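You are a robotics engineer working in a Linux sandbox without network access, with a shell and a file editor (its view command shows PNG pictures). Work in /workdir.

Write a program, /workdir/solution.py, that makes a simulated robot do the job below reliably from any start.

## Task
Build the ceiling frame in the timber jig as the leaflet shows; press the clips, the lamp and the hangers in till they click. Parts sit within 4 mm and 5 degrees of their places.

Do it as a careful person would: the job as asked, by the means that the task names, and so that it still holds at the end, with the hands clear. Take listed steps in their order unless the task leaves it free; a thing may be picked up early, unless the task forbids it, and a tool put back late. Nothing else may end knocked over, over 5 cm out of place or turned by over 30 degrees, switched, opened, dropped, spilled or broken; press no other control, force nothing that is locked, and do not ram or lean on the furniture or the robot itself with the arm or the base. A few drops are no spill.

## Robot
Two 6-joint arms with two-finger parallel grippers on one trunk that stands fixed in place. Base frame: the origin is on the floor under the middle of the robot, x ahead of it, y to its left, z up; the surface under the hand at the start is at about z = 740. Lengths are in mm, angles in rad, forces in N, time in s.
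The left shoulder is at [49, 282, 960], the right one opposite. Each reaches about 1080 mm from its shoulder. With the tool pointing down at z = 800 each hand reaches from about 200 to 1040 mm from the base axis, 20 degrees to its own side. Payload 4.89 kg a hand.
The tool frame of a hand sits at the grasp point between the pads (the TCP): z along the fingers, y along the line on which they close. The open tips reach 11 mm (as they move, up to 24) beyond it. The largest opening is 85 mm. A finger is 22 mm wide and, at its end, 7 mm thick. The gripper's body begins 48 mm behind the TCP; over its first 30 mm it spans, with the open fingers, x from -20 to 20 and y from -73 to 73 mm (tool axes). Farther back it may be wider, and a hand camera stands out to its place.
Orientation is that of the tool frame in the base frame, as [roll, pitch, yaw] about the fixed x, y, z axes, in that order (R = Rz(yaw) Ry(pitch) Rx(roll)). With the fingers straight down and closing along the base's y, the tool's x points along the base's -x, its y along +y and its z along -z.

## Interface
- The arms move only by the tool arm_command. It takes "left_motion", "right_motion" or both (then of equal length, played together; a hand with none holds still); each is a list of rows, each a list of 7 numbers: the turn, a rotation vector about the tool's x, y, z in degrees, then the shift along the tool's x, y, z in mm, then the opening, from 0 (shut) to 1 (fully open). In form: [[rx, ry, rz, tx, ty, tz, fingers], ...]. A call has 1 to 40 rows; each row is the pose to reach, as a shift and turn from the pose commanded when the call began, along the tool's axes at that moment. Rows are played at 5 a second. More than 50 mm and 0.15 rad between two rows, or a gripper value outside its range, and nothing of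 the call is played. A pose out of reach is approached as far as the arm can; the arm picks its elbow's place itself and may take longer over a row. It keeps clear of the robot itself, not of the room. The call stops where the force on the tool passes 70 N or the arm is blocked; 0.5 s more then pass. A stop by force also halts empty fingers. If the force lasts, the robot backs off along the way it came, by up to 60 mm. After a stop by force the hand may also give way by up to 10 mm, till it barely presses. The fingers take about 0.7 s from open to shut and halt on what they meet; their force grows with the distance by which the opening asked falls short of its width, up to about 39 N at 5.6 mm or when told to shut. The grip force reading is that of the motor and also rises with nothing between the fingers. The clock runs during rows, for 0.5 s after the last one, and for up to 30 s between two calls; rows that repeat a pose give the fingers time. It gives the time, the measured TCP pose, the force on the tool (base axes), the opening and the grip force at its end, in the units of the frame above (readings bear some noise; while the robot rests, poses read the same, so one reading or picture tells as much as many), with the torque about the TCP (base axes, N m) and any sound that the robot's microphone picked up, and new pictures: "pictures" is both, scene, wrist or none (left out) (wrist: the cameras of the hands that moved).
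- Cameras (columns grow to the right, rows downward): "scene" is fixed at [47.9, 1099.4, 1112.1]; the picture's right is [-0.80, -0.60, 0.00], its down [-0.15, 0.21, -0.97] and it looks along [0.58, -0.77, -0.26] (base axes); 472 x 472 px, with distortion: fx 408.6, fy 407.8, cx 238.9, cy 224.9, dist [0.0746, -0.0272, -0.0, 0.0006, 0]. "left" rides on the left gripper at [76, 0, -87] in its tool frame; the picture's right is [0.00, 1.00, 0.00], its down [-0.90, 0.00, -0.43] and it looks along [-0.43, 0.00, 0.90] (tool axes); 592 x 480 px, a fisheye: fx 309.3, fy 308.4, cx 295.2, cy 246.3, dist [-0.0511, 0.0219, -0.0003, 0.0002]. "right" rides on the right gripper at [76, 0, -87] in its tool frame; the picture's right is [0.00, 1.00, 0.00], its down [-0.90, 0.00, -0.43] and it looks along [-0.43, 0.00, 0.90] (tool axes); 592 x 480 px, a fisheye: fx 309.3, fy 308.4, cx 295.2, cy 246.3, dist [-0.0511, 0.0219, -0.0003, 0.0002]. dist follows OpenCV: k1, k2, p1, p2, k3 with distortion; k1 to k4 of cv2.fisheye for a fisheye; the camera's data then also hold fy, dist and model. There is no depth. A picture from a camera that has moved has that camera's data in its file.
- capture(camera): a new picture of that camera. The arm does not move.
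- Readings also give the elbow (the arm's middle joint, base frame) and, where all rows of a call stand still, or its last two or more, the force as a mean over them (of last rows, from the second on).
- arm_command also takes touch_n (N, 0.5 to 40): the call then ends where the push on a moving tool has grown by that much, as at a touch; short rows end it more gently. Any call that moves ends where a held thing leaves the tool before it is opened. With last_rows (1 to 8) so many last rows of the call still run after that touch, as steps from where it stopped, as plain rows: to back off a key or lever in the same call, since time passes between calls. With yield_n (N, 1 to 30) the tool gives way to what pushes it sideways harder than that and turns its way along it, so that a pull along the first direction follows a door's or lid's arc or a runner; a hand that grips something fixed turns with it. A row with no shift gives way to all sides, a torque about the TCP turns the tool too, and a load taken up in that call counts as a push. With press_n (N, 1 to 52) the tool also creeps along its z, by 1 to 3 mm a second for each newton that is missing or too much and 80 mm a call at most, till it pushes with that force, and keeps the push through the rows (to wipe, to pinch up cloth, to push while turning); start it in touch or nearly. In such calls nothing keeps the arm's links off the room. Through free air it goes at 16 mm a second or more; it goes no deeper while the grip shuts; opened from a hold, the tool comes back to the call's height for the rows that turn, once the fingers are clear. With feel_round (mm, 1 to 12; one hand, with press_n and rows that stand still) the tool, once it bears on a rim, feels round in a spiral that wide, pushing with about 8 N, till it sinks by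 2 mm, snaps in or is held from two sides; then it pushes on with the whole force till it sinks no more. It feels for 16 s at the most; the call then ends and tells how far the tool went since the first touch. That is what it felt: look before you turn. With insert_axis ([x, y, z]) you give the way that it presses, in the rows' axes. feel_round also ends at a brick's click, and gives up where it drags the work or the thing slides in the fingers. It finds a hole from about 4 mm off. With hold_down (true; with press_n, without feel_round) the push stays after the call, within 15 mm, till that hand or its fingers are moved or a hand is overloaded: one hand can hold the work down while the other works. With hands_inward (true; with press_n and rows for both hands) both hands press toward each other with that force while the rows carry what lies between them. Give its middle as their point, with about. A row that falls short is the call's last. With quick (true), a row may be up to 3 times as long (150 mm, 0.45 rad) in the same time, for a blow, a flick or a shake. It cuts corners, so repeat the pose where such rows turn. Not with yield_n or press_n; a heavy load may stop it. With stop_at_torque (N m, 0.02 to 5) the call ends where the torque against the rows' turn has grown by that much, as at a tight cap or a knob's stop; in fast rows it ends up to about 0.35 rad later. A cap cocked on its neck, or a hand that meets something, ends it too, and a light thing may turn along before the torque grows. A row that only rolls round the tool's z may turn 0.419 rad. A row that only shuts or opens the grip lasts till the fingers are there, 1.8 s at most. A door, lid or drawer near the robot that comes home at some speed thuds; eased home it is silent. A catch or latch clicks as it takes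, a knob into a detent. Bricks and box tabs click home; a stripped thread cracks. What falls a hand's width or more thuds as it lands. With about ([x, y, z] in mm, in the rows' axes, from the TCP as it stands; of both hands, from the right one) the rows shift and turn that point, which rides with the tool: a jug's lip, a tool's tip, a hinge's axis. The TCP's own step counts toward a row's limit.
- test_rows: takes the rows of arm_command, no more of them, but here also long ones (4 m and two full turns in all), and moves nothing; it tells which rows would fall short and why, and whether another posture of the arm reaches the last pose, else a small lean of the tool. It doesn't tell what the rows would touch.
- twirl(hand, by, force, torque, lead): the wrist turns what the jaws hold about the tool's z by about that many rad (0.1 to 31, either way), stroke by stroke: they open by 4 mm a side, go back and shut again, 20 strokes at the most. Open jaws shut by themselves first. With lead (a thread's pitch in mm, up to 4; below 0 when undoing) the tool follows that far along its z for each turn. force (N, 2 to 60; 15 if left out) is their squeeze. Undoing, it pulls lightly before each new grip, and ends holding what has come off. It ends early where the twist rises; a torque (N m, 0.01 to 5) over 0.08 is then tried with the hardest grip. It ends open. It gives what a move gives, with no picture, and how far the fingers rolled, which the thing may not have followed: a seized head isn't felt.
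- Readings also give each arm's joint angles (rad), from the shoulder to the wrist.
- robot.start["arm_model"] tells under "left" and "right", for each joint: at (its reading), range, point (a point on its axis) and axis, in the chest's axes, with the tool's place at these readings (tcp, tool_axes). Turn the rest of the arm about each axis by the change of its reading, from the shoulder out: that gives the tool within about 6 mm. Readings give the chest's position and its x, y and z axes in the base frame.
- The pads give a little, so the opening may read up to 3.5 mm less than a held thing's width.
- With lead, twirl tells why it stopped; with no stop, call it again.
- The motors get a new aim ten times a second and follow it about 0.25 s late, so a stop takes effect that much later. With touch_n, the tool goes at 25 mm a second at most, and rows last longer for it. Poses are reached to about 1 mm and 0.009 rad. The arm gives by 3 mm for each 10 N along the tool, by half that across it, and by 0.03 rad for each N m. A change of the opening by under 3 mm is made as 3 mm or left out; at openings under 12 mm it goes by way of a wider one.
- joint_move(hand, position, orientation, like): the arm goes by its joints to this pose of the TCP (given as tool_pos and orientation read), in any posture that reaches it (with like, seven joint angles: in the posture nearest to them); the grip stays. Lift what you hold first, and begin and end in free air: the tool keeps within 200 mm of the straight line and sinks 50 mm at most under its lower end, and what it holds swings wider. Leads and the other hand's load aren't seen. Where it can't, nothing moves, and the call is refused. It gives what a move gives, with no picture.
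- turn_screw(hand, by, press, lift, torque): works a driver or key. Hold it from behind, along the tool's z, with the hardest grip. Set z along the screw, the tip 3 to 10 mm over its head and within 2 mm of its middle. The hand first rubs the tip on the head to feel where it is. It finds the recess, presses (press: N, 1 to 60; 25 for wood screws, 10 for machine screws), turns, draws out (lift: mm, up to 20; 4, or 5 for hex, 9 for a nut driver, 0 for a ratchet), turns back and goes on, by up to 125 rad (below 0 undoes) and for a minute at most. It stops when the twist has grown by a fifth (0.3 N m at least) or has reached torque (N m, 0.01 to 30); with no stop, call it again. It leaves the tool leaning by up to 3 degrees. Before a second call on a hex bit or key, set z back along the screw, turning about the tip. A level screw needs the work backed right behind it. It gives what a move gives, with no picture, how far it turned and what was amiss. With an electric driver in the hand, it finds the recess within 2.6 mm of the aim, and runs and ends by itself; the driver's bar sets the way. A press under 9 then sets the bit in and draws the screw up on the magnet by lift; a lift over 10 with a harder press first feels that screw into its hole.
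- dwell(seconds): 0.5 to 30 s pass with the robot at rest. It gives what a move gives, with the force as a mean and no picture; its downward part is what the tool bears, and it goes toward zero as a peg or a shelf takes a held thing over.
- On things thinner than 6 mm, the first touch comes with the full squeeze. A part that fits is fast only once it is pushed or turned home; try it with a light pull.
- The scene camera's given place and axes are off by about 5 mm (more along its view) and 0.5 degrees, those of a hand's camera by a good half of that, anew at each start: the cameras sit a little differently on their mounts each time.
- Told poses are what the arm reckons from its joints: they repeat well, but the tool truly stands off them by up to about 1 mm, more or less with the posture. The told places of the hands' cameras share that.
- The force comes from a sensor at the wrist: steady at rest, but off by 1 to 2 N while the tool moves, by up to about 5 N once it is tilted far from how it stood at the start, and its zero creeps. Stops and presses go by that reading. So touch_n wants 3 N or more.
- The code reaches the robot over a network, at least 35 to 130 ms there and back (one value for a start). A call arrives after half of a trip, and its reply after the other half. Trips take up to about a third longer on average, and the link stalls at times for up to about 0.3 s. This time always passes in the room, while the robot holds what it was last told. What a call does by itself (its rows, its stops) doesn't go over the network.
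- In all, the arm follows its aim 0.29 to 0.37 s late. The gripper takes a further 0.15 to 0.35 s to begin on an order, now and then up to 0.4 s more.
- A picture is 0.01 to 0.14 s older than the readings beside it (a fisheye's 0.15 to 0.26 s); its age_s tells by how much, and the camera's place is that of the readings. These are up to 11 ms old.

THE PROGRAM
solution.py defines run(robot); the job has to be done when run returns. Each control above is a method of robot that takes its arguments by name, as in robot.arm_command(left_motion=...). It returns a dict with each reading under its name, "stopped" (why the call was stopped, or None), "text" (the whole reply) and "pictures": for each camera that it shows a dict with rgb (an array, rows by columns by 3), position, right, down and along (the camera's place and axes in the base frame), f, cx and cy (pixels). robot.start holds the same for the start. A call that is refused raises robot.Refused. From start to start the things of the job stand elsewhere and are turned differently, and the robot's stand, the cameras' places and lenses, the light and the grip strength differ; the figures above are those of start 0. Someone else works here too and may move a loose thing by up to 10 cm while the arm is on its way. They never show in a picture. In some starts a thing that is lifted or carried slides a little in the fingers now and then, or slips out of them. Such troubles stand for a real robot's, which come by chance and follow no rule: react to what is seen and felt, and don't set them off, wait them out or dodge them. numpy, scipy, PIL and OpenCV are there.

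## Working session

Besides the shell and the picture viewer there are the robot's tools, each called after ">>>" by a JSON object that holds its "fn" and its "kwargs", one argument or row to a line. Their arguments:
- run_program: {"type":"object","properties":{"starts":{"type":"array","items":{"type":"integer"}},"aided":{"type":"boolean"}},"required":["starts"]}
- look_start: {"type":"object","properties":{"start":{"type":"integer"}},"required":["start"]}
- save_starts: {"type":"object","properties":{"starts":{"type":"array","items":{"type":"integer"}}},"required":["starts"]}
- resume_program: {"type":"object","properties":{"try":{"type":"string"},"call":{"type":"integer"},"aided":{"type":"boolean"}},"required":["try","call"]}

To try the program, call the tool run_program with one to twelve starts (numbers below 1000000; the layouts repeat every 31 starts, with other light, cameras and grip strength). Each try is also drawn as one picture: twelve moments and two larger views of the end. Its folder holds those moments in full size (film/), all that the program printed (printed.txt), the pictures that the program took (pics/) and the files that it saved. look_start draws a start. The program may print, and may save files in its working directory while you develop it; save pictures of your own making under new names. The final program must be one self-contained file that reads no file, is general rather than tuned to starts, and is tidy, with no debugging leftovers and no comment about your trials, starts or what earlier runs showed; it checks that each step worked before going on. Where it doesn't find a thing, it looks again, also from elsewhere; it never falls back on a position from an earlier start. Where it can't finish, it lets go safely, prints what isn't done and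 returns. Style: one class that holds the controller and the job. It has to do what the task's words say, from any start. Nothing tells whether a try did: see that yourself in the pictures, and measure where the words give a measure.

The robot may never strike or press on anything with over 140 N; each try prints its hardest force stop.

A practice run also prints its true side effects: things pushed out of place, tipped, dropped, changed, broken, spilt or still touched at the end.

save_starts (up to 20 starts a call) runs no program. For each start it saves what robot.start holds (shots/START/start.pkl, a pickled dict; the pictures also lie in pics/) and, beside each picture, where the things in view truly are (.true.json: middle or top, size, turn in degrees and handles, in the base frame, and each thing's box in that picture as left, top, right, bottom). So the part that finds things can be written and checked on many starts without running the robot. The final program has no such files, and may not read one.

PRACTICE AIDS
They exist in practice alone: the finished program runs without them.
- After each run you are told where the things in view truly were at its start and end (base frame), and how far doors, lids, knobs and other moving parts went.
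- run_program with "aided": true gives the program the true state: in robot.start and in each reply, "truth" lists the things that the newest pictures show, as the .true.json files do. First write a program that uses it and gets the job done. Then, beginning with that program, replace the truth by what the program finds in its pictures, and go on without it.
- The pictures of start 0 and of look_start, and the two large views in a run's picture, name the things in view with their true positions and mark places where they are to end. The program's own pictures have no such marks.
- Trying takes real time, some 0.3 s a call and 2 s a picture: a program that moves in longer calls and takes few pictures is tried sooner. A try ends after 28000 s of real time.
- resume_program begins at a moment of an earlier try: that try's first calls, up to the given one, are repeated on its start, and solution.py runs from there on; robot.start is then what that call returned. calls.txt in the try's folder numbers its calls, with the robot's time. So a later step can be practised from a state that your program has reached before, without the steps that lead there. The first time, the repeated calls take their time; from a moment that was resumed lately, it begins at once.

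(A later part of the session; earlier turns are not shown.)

View /workdir/v/a.png

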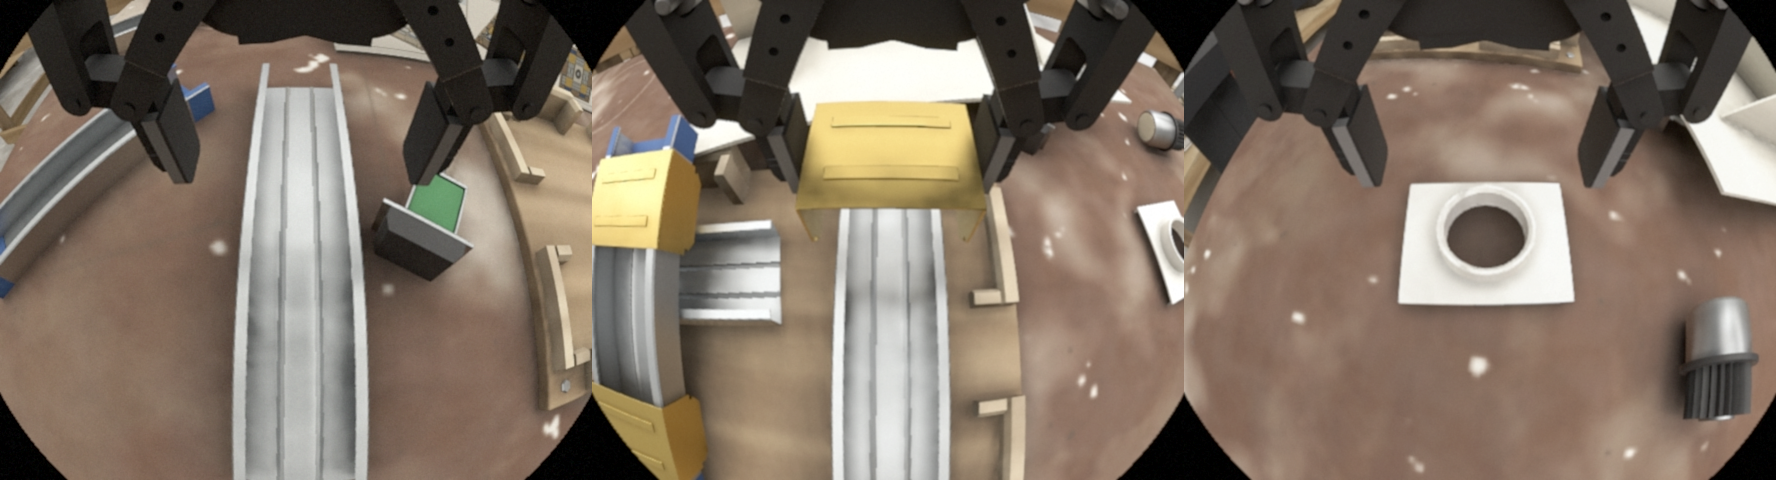

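>>> {"fn": "run_program", "kwargs": {
  "starts": [0,2,5,8,12,16,17,19,23,24,26,27],
  "aided": true
}}

```text
start 0: the program ran to its end; ended at 10 s after 4 calls; force stops 0; side effects: none; picture: runs/007_start0/film.png
truly, at the start (base frame, mm): long channel middle [884.0, 568.0, 753.0], turned 109.0 degrees; blue-ended channel middle [616.0, 589.0, 753.0], turned 136.0 degrees; long channel middle [570.0, 414.0, 753.0], turned 1.0 degrees; blue-ended channel middle [583.0, -120.0, 753.0], turned 177.0 degrees; lamp bracket middle [652.0, -261.0, 753.0], turned 99.0 degrees; cross clip middle [430.0, -210.0, 760.0], turned -1.0 degrees; cross clip middle [447.0, -391.0, 760.0], turned 167.0 degrees; ceiling hanger middle [605.0, 326.0, 756.0], turned -15.0 degrees; cross clip middle [519.0, -254.0, 760.0], turned -70.0 degrees; cross clip middle [625.0, -390.0, 760.0], turned 84.0 degrees; ceiling hanger middle [812.0, -113.0, 756.0], turned -12.0 degrees; spot lamp middle [795.0, -327.0, 767.0], turned 83.0 degrees; leaflet middle [873.0, 173.0, 873.0], turned -89.0 degrees
truly, at the end (base frame, mm): long channel middle [884.0, 568.0, 753.0], turned 109.0 degrees; blue-ended channel middle [616.0, 589.0, 753.0], turned 136.0 degrees; long channel middle [570.0, 414.0, 753.0], turned 1.0 degrees; blue-ended channel middle [583.0, -120.0, 753.0], turned 177.0 degrees; lamp bracket middle [652.0, -261.0, 753.0], turned 99.0 degrees; cross clip middle [430.0, -210.0, 760.0], turned -1.0 degrees; cross clip middle [447.0, -391.0, 760.0], turned 167.0 degrees; ceiling hanger middle [605.0, 326.0, 756.0], turned -15.0 degrees; cross clip middle [519.0, -254.0, 760.0], turned -70.0 degrees; cross clip middle [625.0, -390.0, 760.0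], turned 84.0 degrees; ceiling hanger middle [812.0, -113.0, 756.0], turned -12.0 degrees; spot lamp middle [795.0, -327.0, 767.0], turned 83.0 degrees; leaflet middle [873.0, 173.0, 873.0], turned -89.0 degrees

start 2: the program ran to its end; ended at 10 s after 4 calls; force stops 0; side effects: none; picture: runs/007_start2/film.png
truly, at the start (base frame, mm): long channel middle [777.0, 322.0, 753.0], turned -1.0 degrees; blue-ended channel middle [853.0, 595.0, 753.0], turned 105.0 degrees; long channel middle [759.0, 418.0, 753.0], turned -1.0 degrees; blue-ended channel middle [738.0, -122.0, 753.0], turned -1.0 degrees; lamp bracket middle [886.0, -267.0, 753.0], turned -112.0 degrees; cross clip middle [815.0, -438.0, 760.0], turned 12.0 degrees; cross clip middle [653.0, -207.0, 760.0], turned -19.0 degrees; ceiling hanger middle [1038.0, 385.0, 756.0], turned 177.0 degrees; cross clip middle [645.0, -309.0, 760.0], turned -75.0 degrees; cross clip middle [748.0, -279.0, 760.0], turned 67.0 degrees; ceiling hanger middle [1016.0, -258.0, 756.0], turned -55.0 degrees; spot lamp middle [934.0, -108.0, 767.0], turned 130.0 degrees
truly, at the end (base frame, mm): long channel middle [777.0, 322.0, 753.0], turned -1.0 degrees; blue-ended channel middle [853.0, 595.0, 753.0], turned 105.0 degrees; long channel middle [759.0, 418.0, 753.0], turned -1.0 degrees; blue-ended channel middle [738.0, -122.0, 753.0], turned -1.0 degrees; lamp bracket middle [886.0, -267.0, 753.0], turned -112.0 degrees; cross clip middle [815.0, -438.0, 760.0], turned 12.0 degrees; cross clip middle [653.0, -207.0, 760.0], turned -19.0 degrees; ceiling hanger middle [1038.0, 385.0, 756.0], turned 177.0 degrees; cross clip middle [645.0, -309.0, 760.0], turned -75.0 degrees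; cross clip middle [748.0, -279.0, 760.0], turned 67.0 degrees; ceiling hanger middle [1016.0, -258.0, 756.0], turned -55.0 degrees; spot lamp middle [934.0, -108.0, 767.0], turned 130.0 degrees; leaflet middle [1107.0, 102.0, 873.0], turned -93.0 degrees

start 5: the program ran to its end; ended at 11 s after 4 calls; force stops 0; side effects: none; picture: runs/007_start5/film.png
truly, at the start (base frame, mm): long channel middle [651.0, 361.0, 753.0], turned 1.0 degrees; blue-ended channel middle [607.0, 646.0, 753.0], turned -54.0 degrees; long channel middle [593.0, 457.0, 753.0], turned -1.0 degrees; blue-ended channel middle [609.0, -76.0, 753.0], turned -1.0 degrees; lamp bracket middle [705.0, -177.0, 753.0], turned -92.0 degrees; cross clip middle [513.0, -322.0, 760.0], turned -53.0 degrees; cross clip middle [613.0, -352.0, 760.0], turned 39.0 degrees; ceiling hanger middle [831.0, 573.0, 756.0], turned 6.0 degrees; cross clip middle [571.0, -212.0, 760.0], turned -71.0 degrees; cross clip middle [920.0, -208.0, 760.0], turned -79.0 degrees; ceiling hanger middle [817.0, 121.0, 756.0], turned 78.0 degrees; spot lamp middle [720.0, -287.0, 767.0], turned -51.0 degrees
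truly, at the end (base frame, mm): long channel middle [651.0, 361.0, 753.0], turned 1.0 degrees; blue-ended channel middle [607.0, 646.0, 753.0], turned -54.0 degrees; long channel middle [593.0, 457.0, 753.0], turned -1.0 degrees; blue-ended channel middle [609.0, -76.0, 753.0], turned -1.0 degrees; lamp bracket middle [705.0, -177.0, 753.0], turned -92.0 degrees; cross clip middle [513.0, -322.0, 760.0], turned -53.0 degrees; cross clip middle [613.0, -352.0, 760.0], turned 39.0 degrees; ceiling hanger middle [831.0, 573.0, 756.0], turned 6.0 degrees; cross clip middle [571.0, -212.0, 760.0], turned -71.0 degrees; cross clip middle [920.0, -208.0, 760.0], turned -79.0 degrees; ceiling hanger middle [817.0, 121.0, 756.0], turned 78.0 degrees; spot lamp middle [720.0, -287.0, 767.0], turned -51.0 degrees; leaflet middle [964.0, 208.0, 873.0], turned -88.0 degrees

start 8: the program ran to its end; ended at 11 s after 4 calls; force stops 0; side effects: none; picture: runs/007_start8/film.png
truly, at the start (base frame, mm): long channel middle [851.0, 269.0, 753.0], turned -6.0 degrees; blue-ended channel middle [777.0, 501.0, 753.0], turned 165.0 degrees; long channel middle [783.0, 379.0, 753.0], turned 4.0 degrees; blue-ended channel middle [812.0, -166.0, 753.0], turned 1.0 degrees; lamp bracket middle [912.0, -302.0, 753.0], turned -76.0 degrees; cross clip middle [683.0, -390.0, 760.0], turned -176.0 degrees; cross clip middle [903.0, -481.0, 760.0], turned -167.0 degrees; ceiling hanger middle [1005.0, 514.0, 756.0], turned 47.0 degrees; cross clip middle [721.0, -262.0, 760.0], turned 109.0 degrees; cross clip middle [796.0, -460.0, 760.0], turned -139.0 degrees; ceiling hanger middle [801.0, -359.0, 756.0], turned 17.0 degrees; spot lamp middle [1033.0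, -230.0, 767.0], turned -17.0 degrees
truly, at the end (base frame, mm): long channel middle [851.0, 269.0, 753.0], turned -6.0 degrees; blue-ended channel middle [777.0, 501.0, 753.0], turned 165.0 degrees; long channel middle [783.0, 379.0, 753.0], turned 4.0 degrees; blue-ended channel middle [812.0, -166.0, 753.0], turned 1.0 degrees; lamp bracket middle [912.0, -302.0, 753.0], turned -76.0 degrees; cross clip middle [683.0, -390.0, 760.0], turned -176.0 degrees; cross clip middle [903.0, -481.0, 760.0], turned -167.0 degrees; ceiling hanger middle [1005.0, 514.0, 756.0], turned 47.0 degrees; cross clip middle [721.0, -262.0, 760.0], turned 109.0 degrees; cross clip middle [796.0, -460.0, 760.0], turned -139.0 degrees; ceiling hanger middle [801.0, -359.0, 756.0], turned 17.0 degrees; spot lamp middle [1033.0, -230.0, 767.0], turned -17.0 degrees

start 12: the program ran to its end; ended at 10 s after 4 calls; force stops 0; side effects: none; picture: runs/007_start12/film.png
truly, at the start (base frame, mm): long channel middle [683.0, 285.0, 753.0], turned 1.0 degrees; blue-ended channel middle [779.0, 556.0, 753.0], turned 9.0 degrees; long channel middle [828.0, 393.0, 753.0], turned -11.0 degrees; blue-ended channel middle [697.0, -181.0, 753.0], turned -3.0 degrees; lamp bracket middle [817.0, -324.0, 753.0], turned -103.0 degrees; cross clip middle [607.0, -265.0, 760.0], turned -90.0 degrees; cross clip middle [618.0, -452.0, 760.0], turned 88.0 degrees; ceiling hanger middle [1019.0, 387.0, 756.0], turned -11.0 degrees; cross clip middle [694.0, -323.0, 760.0], turned -35.0 degrees; cross clip middle [732.0, -491.0, 760.0], turned 178.0 degrees; ceiling hanger middle [917.0, -197.0, 756.0], turned -100.0 degrees; spot lamp middle [949.0, -359.0,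 767.0], turned -53.0 degrees
truly, at the end (base frame, mm): long channel middle [683.0, 285.0, 753.0], turned 1.0 degrees; blue-ended channel middle [779.0, 556.0, 753.0], turned 9.0 degrees; long channel middle [828.0, 393.0, 753.0], turned -11.0 degrees; blue-ended channel middle [697.0, -181.0, 753.0], turned -3.0 degrees; lamp bracket middle [817.0, -324.0, 753.0], turned -103.0 degrees; cross clip middle [607.0, -265.0, 760.0], turned -90.0 degrees; cross clip middle [618.0, -452.0, 760.0], turned 88.0 degrees; ceiling hanger middle [1019.0, 387.0, 756.0], turned -11.0 degrees; cross clip middle [694.0, -323.0, 760.0], turned -35.0 degrees; cross clip middle [732.0, -491.0, 760.0], turned 178.0 degrees; ceiling hanger middle [917.0, -197.0, 756.0], turned -100.0 degrees; spot lamp middle [949.0, -359.0, 767.0], turned -53.0 degrees; leaflet middle [1076.0, 33.0, 873.0], turned -94.0 degrees

start 16: the program ran to its end; ended at 10 s after 4 calls; force stops 0; side effects: none; picture: runs/007_start16/film.png
truly, at the start (base frame, mm): long channel middle [766.0, 378.0, 753.0], turned -1.0 degrees; blue-ended channel middle [827.0, 673.0, 753.0], turned -165.0 degrees; long channel middle [759.0, 495.0, 753.0], turned 10.0 degrees; blue-ended channel middle [753.0, -63.0, 753.0], turned -3.0 degrees; lamp bracket middle [906.0, -211.0, 753.0], turned -119.0 degrees; cross clip middle [637.0, -208.0, 760.0], turned 66.0 degrees; cross clip middle [753.0, -355.0, 760.0], turned -123.0 degrees; ceiling hanger middle [1104.0, 485.0, 756.0], turned -177.0 degrees; cross clip middle [747.0, -218.0, 760.0], turned -95.0 degrees; cross clip middle [652.0, -342.0, 760.0], turned -23.0 degrees; ceiling hanger middle [1038.0, -179.0, 756.0], turned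 82.0 degrees; spot lamp middle [937.0, -349.0, 767.0], turned 50.0 degrees
truly, at the end (base frame, mm): long channel middle [766.0, 378.0, 753.0], turned -1.0 degrees; blue-ended channel middle [827.0, 673.0, 753.0], turned -165.0 degrees; long channel middle [759.0, 495.0, 753.0], turned 10.0 degrees; blue-ended channel middle [753.0, -63.0, 753.0], turned -3.0 degrees; lamp bracket middle [906.0, -211.0, 753.0], turned -119.0 degrees; cross clip middle [637.0, -208.0, 760.0], turned 66.0 degrees; cross clip middle [753.0, -355.0, 760.0], turned -123.0 degrees; ceiling hanger middle [1104.0, 485.0, 756.0], turned -177.0 degrees; cross clip middle [747.0, -218.0, 760.0], turned -95.0 degrees; cross clip middle [652.0, -342.0, 760.0], turned -23.0 degrees; ceiling hanger middle [1038.0, -179.0, 756.0], turned 82.0 degrees; spot lamp middle [937.0, -349.0, 767.0], turned 50.0 degrees; leaflet middle [1068.0, 147.0, 873.0], turned -86.0 degrees

start 17: the program ran to its end; ended at 11 s after 4 calls; force stops 0; side effects: none; picture: runs/007_start17/film.png
truly, at the start (base frame, mm): long channel middle [629.0, 373.0, 753.0], turned 1.0 degrees; blue-ended channel middle [686.0, 651.0, 753.0], turned -45.0 degrees; long channel middle [682.0, 474.0, 753.0], turned -2.0 degrees; blue-ended channel middle [647.0, -85.0, 753.0], turned -4.0 degrees; lamp bracket middle [847.0, -161.0, 753.0], turned 96.0 degrees; cross clip middle [520.0, 76.0, 761.0], turned -98.0 degrees; cross clip middle [528.0, -207.0, 760.0], turned -174.0 degrees; ceiling hanger middle [948.0, 620.0, 756.0], turned 69.0 degrees; cross clip middle [620.0, -344.0, 760.0], turned 91.0 degrees; cross clip middle [773.0, -296.0, 760.0], turned 81.0 degrees; ceiling hanger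 middle [648.0, -225.0, 756.0], turned 87.0 degrees; spot lamp middle [711.0, -411.0, 767.0], turned -73.0 degrees
truly, at the end (base frame, mm): long channel middle [629.0, 373.0, 753.0], turned 1.0 degrees; blue-ended channel middle [686.0, 651.0, 753.0], turned -45.0 degrees; long channel middle [682.0, 474.0, 753.0], turned -2.0 degrees; blue-ended channel middle [647.0, -85.0, 753.0], turned -4.0 degrees; lamp bracket middle [847.0, -161.0, 753.0], turned 96.0 degrees; cross clip middle [520.0, 76.0, 761.0], turned -98.0 degrees; cross clip middle [528.0, -207.0, 760.0], turned -174.0 degrees; ceiling hanger middle [948.0, 620.0, 756.0], turned 69.0 degrees; cross clip middle [620.0, -344.0, 760.0], turned 91.0 degrees; cross clip middle [773.0, -296.0, 760.0], turned 81.0 degrees; ceiling hanger middle [648.0, -225.0, 756.0], turned 87.0 degrees; spot lamp middle [711.0, -411.0, 767.0], turned -73.0 degrees; leaflet middle [969.0, 175.0, 873.0], turned -97.0 degrees

start 19: the program ran to its end; ended at 11 s after 4 calls; force stops 0; side effects: none; picture: runs/007_start19/film.png
truly, at the start (base frame, mm): long channel middle [782.0, 266.0, 753.0], turned -5.0 degrees; blue-ended channel middle [718.0, 572.0, 753.0], turned 27.0 degrees; long channel middle [774.0, 384.0, 753.0], turned 11.0 degrees; blue-ended channel middle [793.0, -179.0, 753.0], turned 179.0 degrees; lamp bracket middle [909.0, -289.0, 753.0], turned 99.0 degrees; cross clip middle [627.0, -263.0, 760.0], turned 1.0 degrees; cross clip middle [683.0, -374.0, 760.0], turned -77.0 degrees; ceiling hanger middle [990.0, 300.0, 756.0], turned -67.0 degrees; cross clip middle [613.0, -145.0, 760.0], turned 94.0 degrees; cross clip middle [862.0, -423.0, 760.0],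 turned 59.0 degrees; ceiling hanger middle [981.0, 32.0, 756.0], turned 80.0 degrees; spot lamp middle [1037.0, -361.0, 767.0], turned -174.0 degrees
truly, at the end (base frame, mm): long channel middle [782.0, 266.0, 753.0], turned -5.0 degrees; blue-ended channel middle [718.0, 572.0, 753.0], turned 27.0 degrees; long channel middle [774.0, 384.0, 753.0], turned 11.0 degrees; blue-ended channel middle [793.0, -179.0, 753.0], turned 179.0 degrees; lamp bracket middle [909.0, -289.0, 753.0], turned 99.0 degrees; cross clip middle [627.0, -263.0, 760.0], turned 1.0 degrees; cross clip middle [683.0, -374.0, 760.0], turned -77.0 degrees; ceiling hanger middle [990.0, 300.0, 756.0], turned -67.0 degrees; cross clip middle [613.0, -145.0, 760.0], turned 94.0 degrees; cross clip middle [862.0, -423.0, 760.0], turned 59.0 degrees; ceiling hanger middle [981.0, 32.0, 756.0], turned 80.0 degrees; spot lamp middle [1037.0, -361.0, 767.0], turned -174.0 degrees

start 23: the program ran to its end; ended at 11 s after 4 calls; force stops 0; side effects: none; picture: runs/007_start23/film.png
truly, at the start (base frame, mm): long channel middle [810.0, 364.0, 753.0], turned -1.0 degrees; blue-ended channel middle [745.0, 648.0, 753.0], turned -107.0 degrees; long channel middle [747.0, 464.0, 753.0], turned -180.0 degrees; blue-ended channel middle [825.0, -394.0, 753.0], turned -159.0 degrees; lamp bracket middle [937.0, -229.0, 753.0], turned -86.0 degrees; cross clip middle [692.0, -231.0, 760.0], turned -68.0 degrees; cross clip middle [643.0, -380.0, 760.0], turned 31.0 degrees; ceiling hanger middle [901.0, 676.0, 756.0], turned 137.0 degrees; cross clip middle [680.0, -73.0, 760.0], turned -83.0 degrees; cross clip middle [767.0, -116.0, 760.0], turned -104.0 degrees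; ceiling hanger middle [880.0, -38.0, 756.0], turned -170.0 degrees; spot lamp middle [886.0, -131.0, 767.0], turned -77.0 degrees
truly, at the end (base frame, mm): long channel middle [810.0, 364.0, 753.0], turned -1.0 degrees; blue-ended channel middle [745.0, 648.0, 753.0], turned -107.0 degrees; long channel middle [747.0, 464.0, 753.0], turned -180.0 degrees; blue-ended channel middle [825.0, -394.0, 753.0], turned -159.0 degrees; lamp bracket middle [937.0, -229.0, 753.0], turned -86.0 degrees; cross clip middle [692.0, -231.0, 760.0], turned -68.0 degrees; cross clip middle [643.0, -380.0, 760.0], turned 31.0 degrees; ceiling hanger middle [901.0, 676.0, 756.0], turned 137.0 degrees; cross clip middle [680.0, -73.0, 760.0], turned -83.0 degrees; cross clip middle [767.0, -116.0, 760.0], turned -104.0 degrees; ceiling hanger middle [880.0, -38.0, 756.0], turned -170.0 degrees; spot lamp middle [886.0, -131.0, 767.0], turned -77.0 degrees; leaflet middle [1098.0, 82.0, 873.0], turned -81.0 degrees

start 24: the program ran to its end; ended at 11 s after 4 calls; force stops 0; side effects: none; picture: runs/007_start24/film.png
truly, at the start (base frame, mm): long channel middle [758.0, 359.0, 753.0], turned -2.0 degrees; blue-ended channel middle [742.0, 655.0, 753.0], turned -124.0 degrees; long channel middle [983.0, 588.0, 753.0], turned -68.0 degrees; blue-ended channel middle [703.0, -48.0, 753.0], turned -6.0 degrees; lamp bracket middle [840.0, -215.0, 753.0], turned -89.0 degrees; cross clip middle [667.0, -325.0, 760.0], turned 114.0 degrees; cross clip middle [645.0, -193.0, 760.0], turned 33.0 degrees; ceiling hanger middle [852.0, 474.0, 756.0], turned 77.0 degrees; cross clip middle [738.0, -179.0, 760.0], turned -86.0 degrees; cross clip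 middle [849.0, -329.0, 760.0], turned 95.0 degrees; ceiling hanger middle [1020.0, -139.0, 756.0], turned -177.0 degrees; spot lamp middle [896.0, -45.0, 767.0], turned 42.0 degrees
truly, at the end (base frame, mm): long channel middle [758.0, 359.0, 753.0], turned -2.0 degrees; blue-ended channel middle [742.0, 655.0, 753.0], turned -124.0 degrees; long channel middle [983.0, 588.0, 753.0], turned -68.0 degrees; blue-ended channel middle [703.0, -48.0, 753.0], turned -6.0 degrees; lamp bracket middle [840.0, -215.0, 753.0], turned -89.0 degrees; cross clip middle [667.0, -325.0, 760.0], turned 114.0 degrees; cross clip middle [645.0, -193.0, 760.0], turned 33.0 degrees; ceiling hanger middle [852.0, 474.0, 756.0], turned 77.0 degrees; cross clip middle [738.0, -179.0, 760.0], turned -86.0 degrees; cross clip middle [849.0, -329.0, 760.0], turned 95.0 degrees; ceiling hanger middle [1020.0, -139.0, 756.0], turned -177.0 degrees; spot lamp middle [896.0, -45.0, 767.0], turned 42.0 degrees; leaflet middle [1101.0, 172.0, 873.0], turned -78.0 degrees

start 26: the program ran to its end; ended at 11 s after 4 calls; force stops 0; side effects: none; picture: runs/007_start26/film.png
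truly, at the start (base frame, mm): long channel middle [720.0, 372.0, 753.0], turned -1.0 degrees; blue-ended channel middle [689.0, 683.0, 753.0], turned 1.0 degrees; long channel middle [735.0, 501.0, 753.0], turned 159.0 degrees; blue-ended channel middle [663.0, -70.0, 753.0], turned -4.0 degrees; lamp bracket middle [804.0, -191.0, 753.0], turned -73.0 degrees; cross clip middle [587.0, -167.0, 760.0], turned -105.0 degrees; cross clip middle [591.0, -319.0, 760.0], turned 138.0 degrees; ceiling hanger middle [989.0, 542.0, 756.0], turned 47.0 degrees; cross clip middle [690.0, -199.0, 760.0], turned -81.0 degrees; cross clip middle [735.0, -361.0, 760.0], turned -119.0 degrees; ceiling hanger middle [969.0, -174.0, 756.0], turned 18.0 degrees; spot lamp middle [877.0, -329.0, 767.0], turned 91.0 degrees; leaflet middle [1053.0, 221.0, 873.0], turned -88.0 degrees
truly, at the end (base frame, mm): long channel middle [720.0, 372.0, 753.0], turned -1.0 degrees; blue-ended channel middle [689.0, 683.0, 753.0], turned 1.0 degrees; long channel middle [735.0, 501.0, 753.0], turned 159.0 degrees; blue-ended channel middle [663.0, -70.0, 753.0], turned -4.0 degrees; lamp bracket middle [804.0, -191.0, 753.0], turned -73.0 degrees; cross clip middle [587.0, -167.0, 760.0], turned -105.0 degrees; cross clip middle [591.0, -319.0, 760.0], turned 138.0 degrees; ceiling hanger middle [989.0, 542.0, 756.0], turned 47.0 degrees; cross clip middle [690.0, -199.0, 760.0], turned -81.0 degrees; cross clip middle [735.0, -361.0, 760.0], turned -119.0 degrees; ceiling hanger middle [969.0, -174.0, 756.0], turned 18.0 degrees; spot lamp middle [877.0, -329.0, 767.0], turned 91.0 degrees; leaflet middle [1053.0, 221.0, 873.0], turned -88.0 degrees

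start 27: the program ran to its end; ended at 11 s after 4 calls; force stops 0; side effects: none; picture: runs/007_start27/film.png
truly, at the start (base frame, mm): long channel middle [824.0, 421.0, 753.0], turned -1.0 degrees; blue-ended channel middle [739.0, 666.0, 753.0], turned 160.0 degrees; long channel middle [757.0, 538.0, 753.0], turned 1.0 degrees; blue-ended channel middle [738.0, -22.0, 753.0], turned -1.0 degrees; lamp bracket middle [876.0, -116.0, 753.0], turned -89.0 degrees; cross clip middle [923.0, -232.0, 760.0], turned -10.0 degrees; cross clip middle [853.0, -345.0, 760.0], turned -49.0 degrees; ceiling hanger middle [1045.0, 658.0, 756.0], turned 135.0 degrees; cross clip middle [647.0, -342.0, 760.0], turned 129.0 degrees; cross clip middle [645.0, -192.0, 760.0], turned -94.0 degrees; ceiling hanger middle [752.0, -117.0, 756.0], turned -106.0 degrees; spot lamp middle [784.0, -218.0, 767.0], turned 125.0 degrees
truly, at the end (base frame, mm): long channel middle [824.0, 421.0, 753.0], turned -1.0 degrees; blue-ended channel middle [739.0, 666.0, 753.0], turned 160.0 degrees; long channel middle [757.0, 538.0, 753.0], turned 1.0 degrees; blue-ended channel middle [738.0, -22.0, 753.0], turned -1.0 degrees; lamp bracket middle [876.0, -116.0, 753.0], turned -89.0 degrees; cross clip middle [923.0, -232.0, 760.0], turned -10.0 degrees; cross clip middle [853.0, -345.0, 760.0], turned -49.0 degrees; ceiling hanger middle [1045.0, 658.0, 756.0], turned 135.0 degrees; cross clip middle [647.0, -342.0, 760.0], turned 129.0 degrees; cross clip middle [645.0, -192.0, 760.0], turned -94.0 degrees; ceiling hanger middle [752.0, -117.0, 756.0], turned -106.0 degrees; spot lamp middle [784.0, -218.0, 767.0], turned 125.0 degrees; leaflet middle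 [1081.0, 134.0, 873.0], turned -101.0 degrees
```

```bash
cd /workdir; ls; ls runs; cat src/a_geom.py; cat src/b_arm.py
```

```text
__pycache__
base.py
cal0.pkl
crop.py
dims.pkl
dims.py
dv.py
exp.py
geo.py
mont.py
pics
runs
shots
solution.py
src
start0
summ.py
summ.txt
t1.py
t2.py
t3.py
v
003_start10
004_start0
005_start0
006_start0
007_start0
007_start12
007_start16
007_start17
007_start19
007_start2
007_start23
007_start24
007_start26
007_start27
007_start5
007_start8
import itertools
from types import SimpleNamespace as Record

import cv2
import numpy as np
from scipy.spatial import ConvexHull
from scipy.spatial.transform import Rotation

UP = np.array([0.0, 0.0, 1.0])


# ---------------------------------------------------------------- poses (4 x 4 matrices, mm and degrees)

def shift(x=0.0, y=0.0, z=0.0):
    pose = np.eye(4)
    pose[:3, 3] = x, y, z
    return pose


def turn(axis, degrees):
    pose = np.eye(4)
    i, j = {"x": (1, 2), "y": (2, 0), "z": (0, 1)}[axis]
    c, s = np.cos(np.radians(degrees)), np.sin(np.radians(degrees))
    pose[i, i], pose[i, j], pose[j, i], pose[j, j] = c, -s, s, c
    return pose


def nudge(vector):
    """The pose of a shift and a rotation vector, given as six numbers."""
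    pose = shift(*vector[:3])
    pose[:3, :3] = Rotation.from_rotvec(np.array(vector[3:], float), degrees=True).as_matrix()
    return pose


def as_nudge(pose):
    return np.r_[pose[:3, 3], Rotation.from_matrix(pose[:3, :3]).as_rotvec(degrees=True)]


def inverse(pose):
    result = np.eye(4)
    result[:3, :3] = pose[:3, :3].T
    result[:3, 3] = -pose[:3, 3] @ pose[:3, :3]
    return result


def apply(pose, points):
    return np.asarray(points, float) @ pose[:3, :3].T + pose[:3, 3]


def unit(vectors):
    return vectors / (np.linalg.norm(vectors, axis=-1, keepdims=True) + 1e-12)


def apart(a, b):
    """Distance and angle between two poses."""
    step = as_nudge(inverse(a) @ b)
    return np.linalg.norm(step[:3]), np.linalg.norm(step[3:])


# ---------------------------------------------------------------- shapes made of convex pieces

def box(xs, ys, zs):
    return np.array(list(itertools.product(xs, ys, zs)), float)


def prism(axis, span, outline):
    """A convex outline drawn out along x, y or z."""
    return np.array([np.insert(np.array(p, float), "xyz".index(axis), s) for p in outline for s in span])


def barrel(rings, sides=20):
    """A body of revolution about z through (radius, height) rings."""
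    angles = np.arange(sides) * 2 * np.pi / sides
    return np.array([(r * np.cos(a), r * np.sin(a), z) for r, z in rings for a in angles])


def hoop(inner, outer, zs, sides=20):
    """The convex segments of a ring about z."""
    angles = np.arange(sides + 1) * 2 * np.pi / sides
    return [np.array([(r * np.cos(a), r * np.sin(a), z) for r in (inner, outer) for a in angles[k:k + 2] for z in zs])
            for k in range(sides)]


def mirrored(corners, axes):
    signs = itertools.product(*[(1, -1) if a in axes else (1,) for a in "xyz"])
    return [corners * s for s in signs]


def shape(spacing=4.0, **pieces):
    """Face planes and edge samples of convex pieces, which are listed under their colours."""
    planes, colours, firsts, edges, corners = [], [], [], [], []
    for colour, solids in pieces.items():
        for solid in solids:
            hull = ConvexHull(solid)
            faces = np.unique(hull.equations.round(6) + 0.0, axis=0)
            firsts.append(len(planes))
            planes.extend(faces)
            colours.extend([colour] * len(faces))
            corners.append(solid)
            on_face = np.abs(solid @ faces[:, :3].T + faces[:, 3]) < 1e-3
            for i, j in np.argwhere(np.triu(on_face.T.astype(int) @ on_face, 1) >= 2):
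                a, b = solid[on_face[:, i] & on_face[:, j]][[0, -1]]
                length = np.linalg.norm(b - a)
                if length > 2.5:
                    count = int(np.ceil(length / spacing))
                    edges.extend(np.r_[a + (b - a) * (k + 0.5) / count, (b - a) / length, faces[i, :3], faces[j, :3]]
                                 for k in range(count))
    edges = np.array(edges)
    return Record(planes=np.array(planes), colours=np.array(colours), firsts=np.array(firsts), pieces=corners,
                  corners=np.vstack(corners), points=edges[:, :3], along=edges[:, 3:6], sides=(edges[:, 6:9], edges[:, 9:]))


def cast(body, origins, rays):
    """How far each ray runs till it meets the shape (inf if never), and the face that it meets."""
    normals = body.planes[:, :3].astype(np.float32)
    slope = rays.astype(np.float32) @ normals.T
    slope[slope == 0] = 1e-9
    reach = -(np.float32(origins) @ normals.T + np.float32(body.planes[:, 3])) / slope
    entries = np.where(slope < 0, reach, -np.inf)
    enter = np.maximum.reduceat(entries, body.firsts, axis=1)
    leave = np.minimum.reduceat(np.where(slope > 0, reach, np.inf), body.firsts, axis=1)
    depth = np.where((enter < leave) & (enter > 0), enter, np.inf).min(axis=1)
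    return depth, (entries == depth[:, None]).argmax(axis=1)


# ---------------------------------------------------------------- the fisheye cameras

def project(lens, points):
    """Pixels of points given in the camera's frame."""
    radius = np.hypot(points[..., 0], points[..., 1]) + 1e-9
    angle = np.arctan2(radius, points[..., 2])
    scale = angle * np.polyval(np.r_[lens.dist[::-1], 1.0], angle * angle) / radius
    return points[..., :2] * scale[..., None] * lens.focal + lens.centre


def sample(image, pixels):
    pixels = np.float32(pixels)
    return cv2.remap(image, pixels[..., 0], pixels[..., 1], cv2.INTER_LINEAR)


def outline(body, eye):
    """The edge samples of a shape that show from a point given in its frame."""
    facing = [np.einsum("ij,ij->i", side, eye - body.points) > 0 for side in body.sides]
    sharp = np.einsum("ij,ij->i", *body.sides) < 0.85
    index = np.flatnonzero((facing[0] != facing[1]) | (facing[0] & sharp))
    sight = body.points[index] - eye
    distance = np.linalg.norm(sight, axis=1)
    across = unit(np.cross(sight, body.along[index]))
    (near_a, face_a), (near_b, face_b) = [cast(body, eye, unit(sight + side * across)) for side in (-0.2, 0.2)]
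    hidden = np.minimum(near_a, near_b) < distance - 2.5
    plane_a, plane_b = body.planes[face_a], body.planes[face_b]
    seam = ((np.maximum(near_a, near_b) < distance + 2.5) & (body.colours[face_a] == body.colours[face_b])
            & (np.einsum("ij,ij->i", plane_a[:, :3], plane_b[:, :3]) > 0.85))
    return index[~hidden & ~seam]


# ---------------------------------------------------------------- the arms

HANDS = ("left", "right")
DOWN = turn("y", 180)
MIRROR = np.diag([1.0, -1.0, 1.0, 1.0])
SHOULDER = np.array([60.0, 420.0, 960.0])
UPPER_ARM, FOREARM, SIDE_STEP, WRIST, TOOL = 425.0, 392.0, 134.0, 100.0, 242.0
JOINT_LOW = np.array([-2.9, -1.55, 0.16, -1.08, 0.35, -2.95])
JOINT_HIGH = np.array([2.9, 1.9, 2.55, 4.7, 2.8, 2.95])
FULL_OPENING = 85.0


def posture(hand, poses):
    """Joint angles, whether they are allowed, and the arm's skeleton for tool poses. The right arm mirrors the left."""
    poses = np.reshape(poses, (-1, 4, 4))
    if hand == "right":
        poses = MIRROR @ poses @ MIRROR
    tool_x, tool_z = poses[:, :3, 0], poses[:, :3, 2]
    wrist = poses[:, :3, 3] - TOOL * tool_z - SHOULDER
    heading = np.arctan2(wrist[:, 1], wrist[:, 0]) + np.arcsin(np.minimum(SIDE_STEP / np.hypot(*wrist[:, :2].T), 1))
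    ahead = np.stack([np.cos(heading), np.sin(heading), 0 * heading], axis=1)
    aside = np.cross(UP, ahead)
    pitch = np.arctan2(-(tool_z * ahead).sum(1), -tool_z[:, 2])
    link = np.cos(pitch)[:, None] * ahead - np.sin(pitch)[:, None] * UP
    knuckle = wrist - WRIST * link
    out, up = (knuckle * ahead).sum(1), knuckle[:, 2]
    bend = np.arccos(np.clip((out ** 2 + up ** 2 - UPPER_ARM ** 2 - FOREARM ** 2) / (2 * UPPER_ARM * FOREARM), -1, 1))
    lean = np.arctan2(out, up) - np.arctan2(FOREARM * np.sin(bend), UPPER_ARM + FOREARM * np.cos(bend))
    swing = np.arccos(np.clip(-(tool_z * aside).sum(1), -1, 1))
    roll = np.arctan2((tool_x * np.cross(tool_z, link)).sum(1), -(tool_x * link).sum(1))
    joints = np.stack([-heading, lean, bend, lean + bend - pitch, swing, roll], axis=1)
    elbow = UPPER_ARM * (np.sin(lean)[:, None] * ahead + np.cos(lean)[:, None] * UP)
    forearm_end = knuckle + 127 * aside
    skeleton = [wrist, (wrist + knuckle) / 2, knuckle, knuckle + 63 * aside, forearm_end]
    skeleton += [forearm_end + (elbow - forearm_end) * s for s in np.linspace(1 / 6, 1, 6)]
    skeleton = (np.stack(skeleton, axis=1) + SHOULDER) * (1, 1 if hand == "left" else -1, 1)
    return joints, ((joints > JOINT_LOW) & (joints < JOINT_HIGH)).all(axis=1), skeleton


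def tool_axes(hand, joints):
    """The tool's orientation at these joint angles."""
    heading, lean, bend, wrist, swing, roll = np.degrees(joints)
    pose = (turn("z", -heading) @ turn("y", lean + bend - wrist) @ turn("x", swing - 90) @ DOWN @ turn("z", -roll))
    return pose if hand == "left" else MIRROR @ pose @ MIRROR


def tip_reach(opening):
    """How far the fingertips stand beyond the TCP."""
    return np.sqrt(57.5 ** 2 - (opening / 2 - 5.7) ** 2) - 33.0
```

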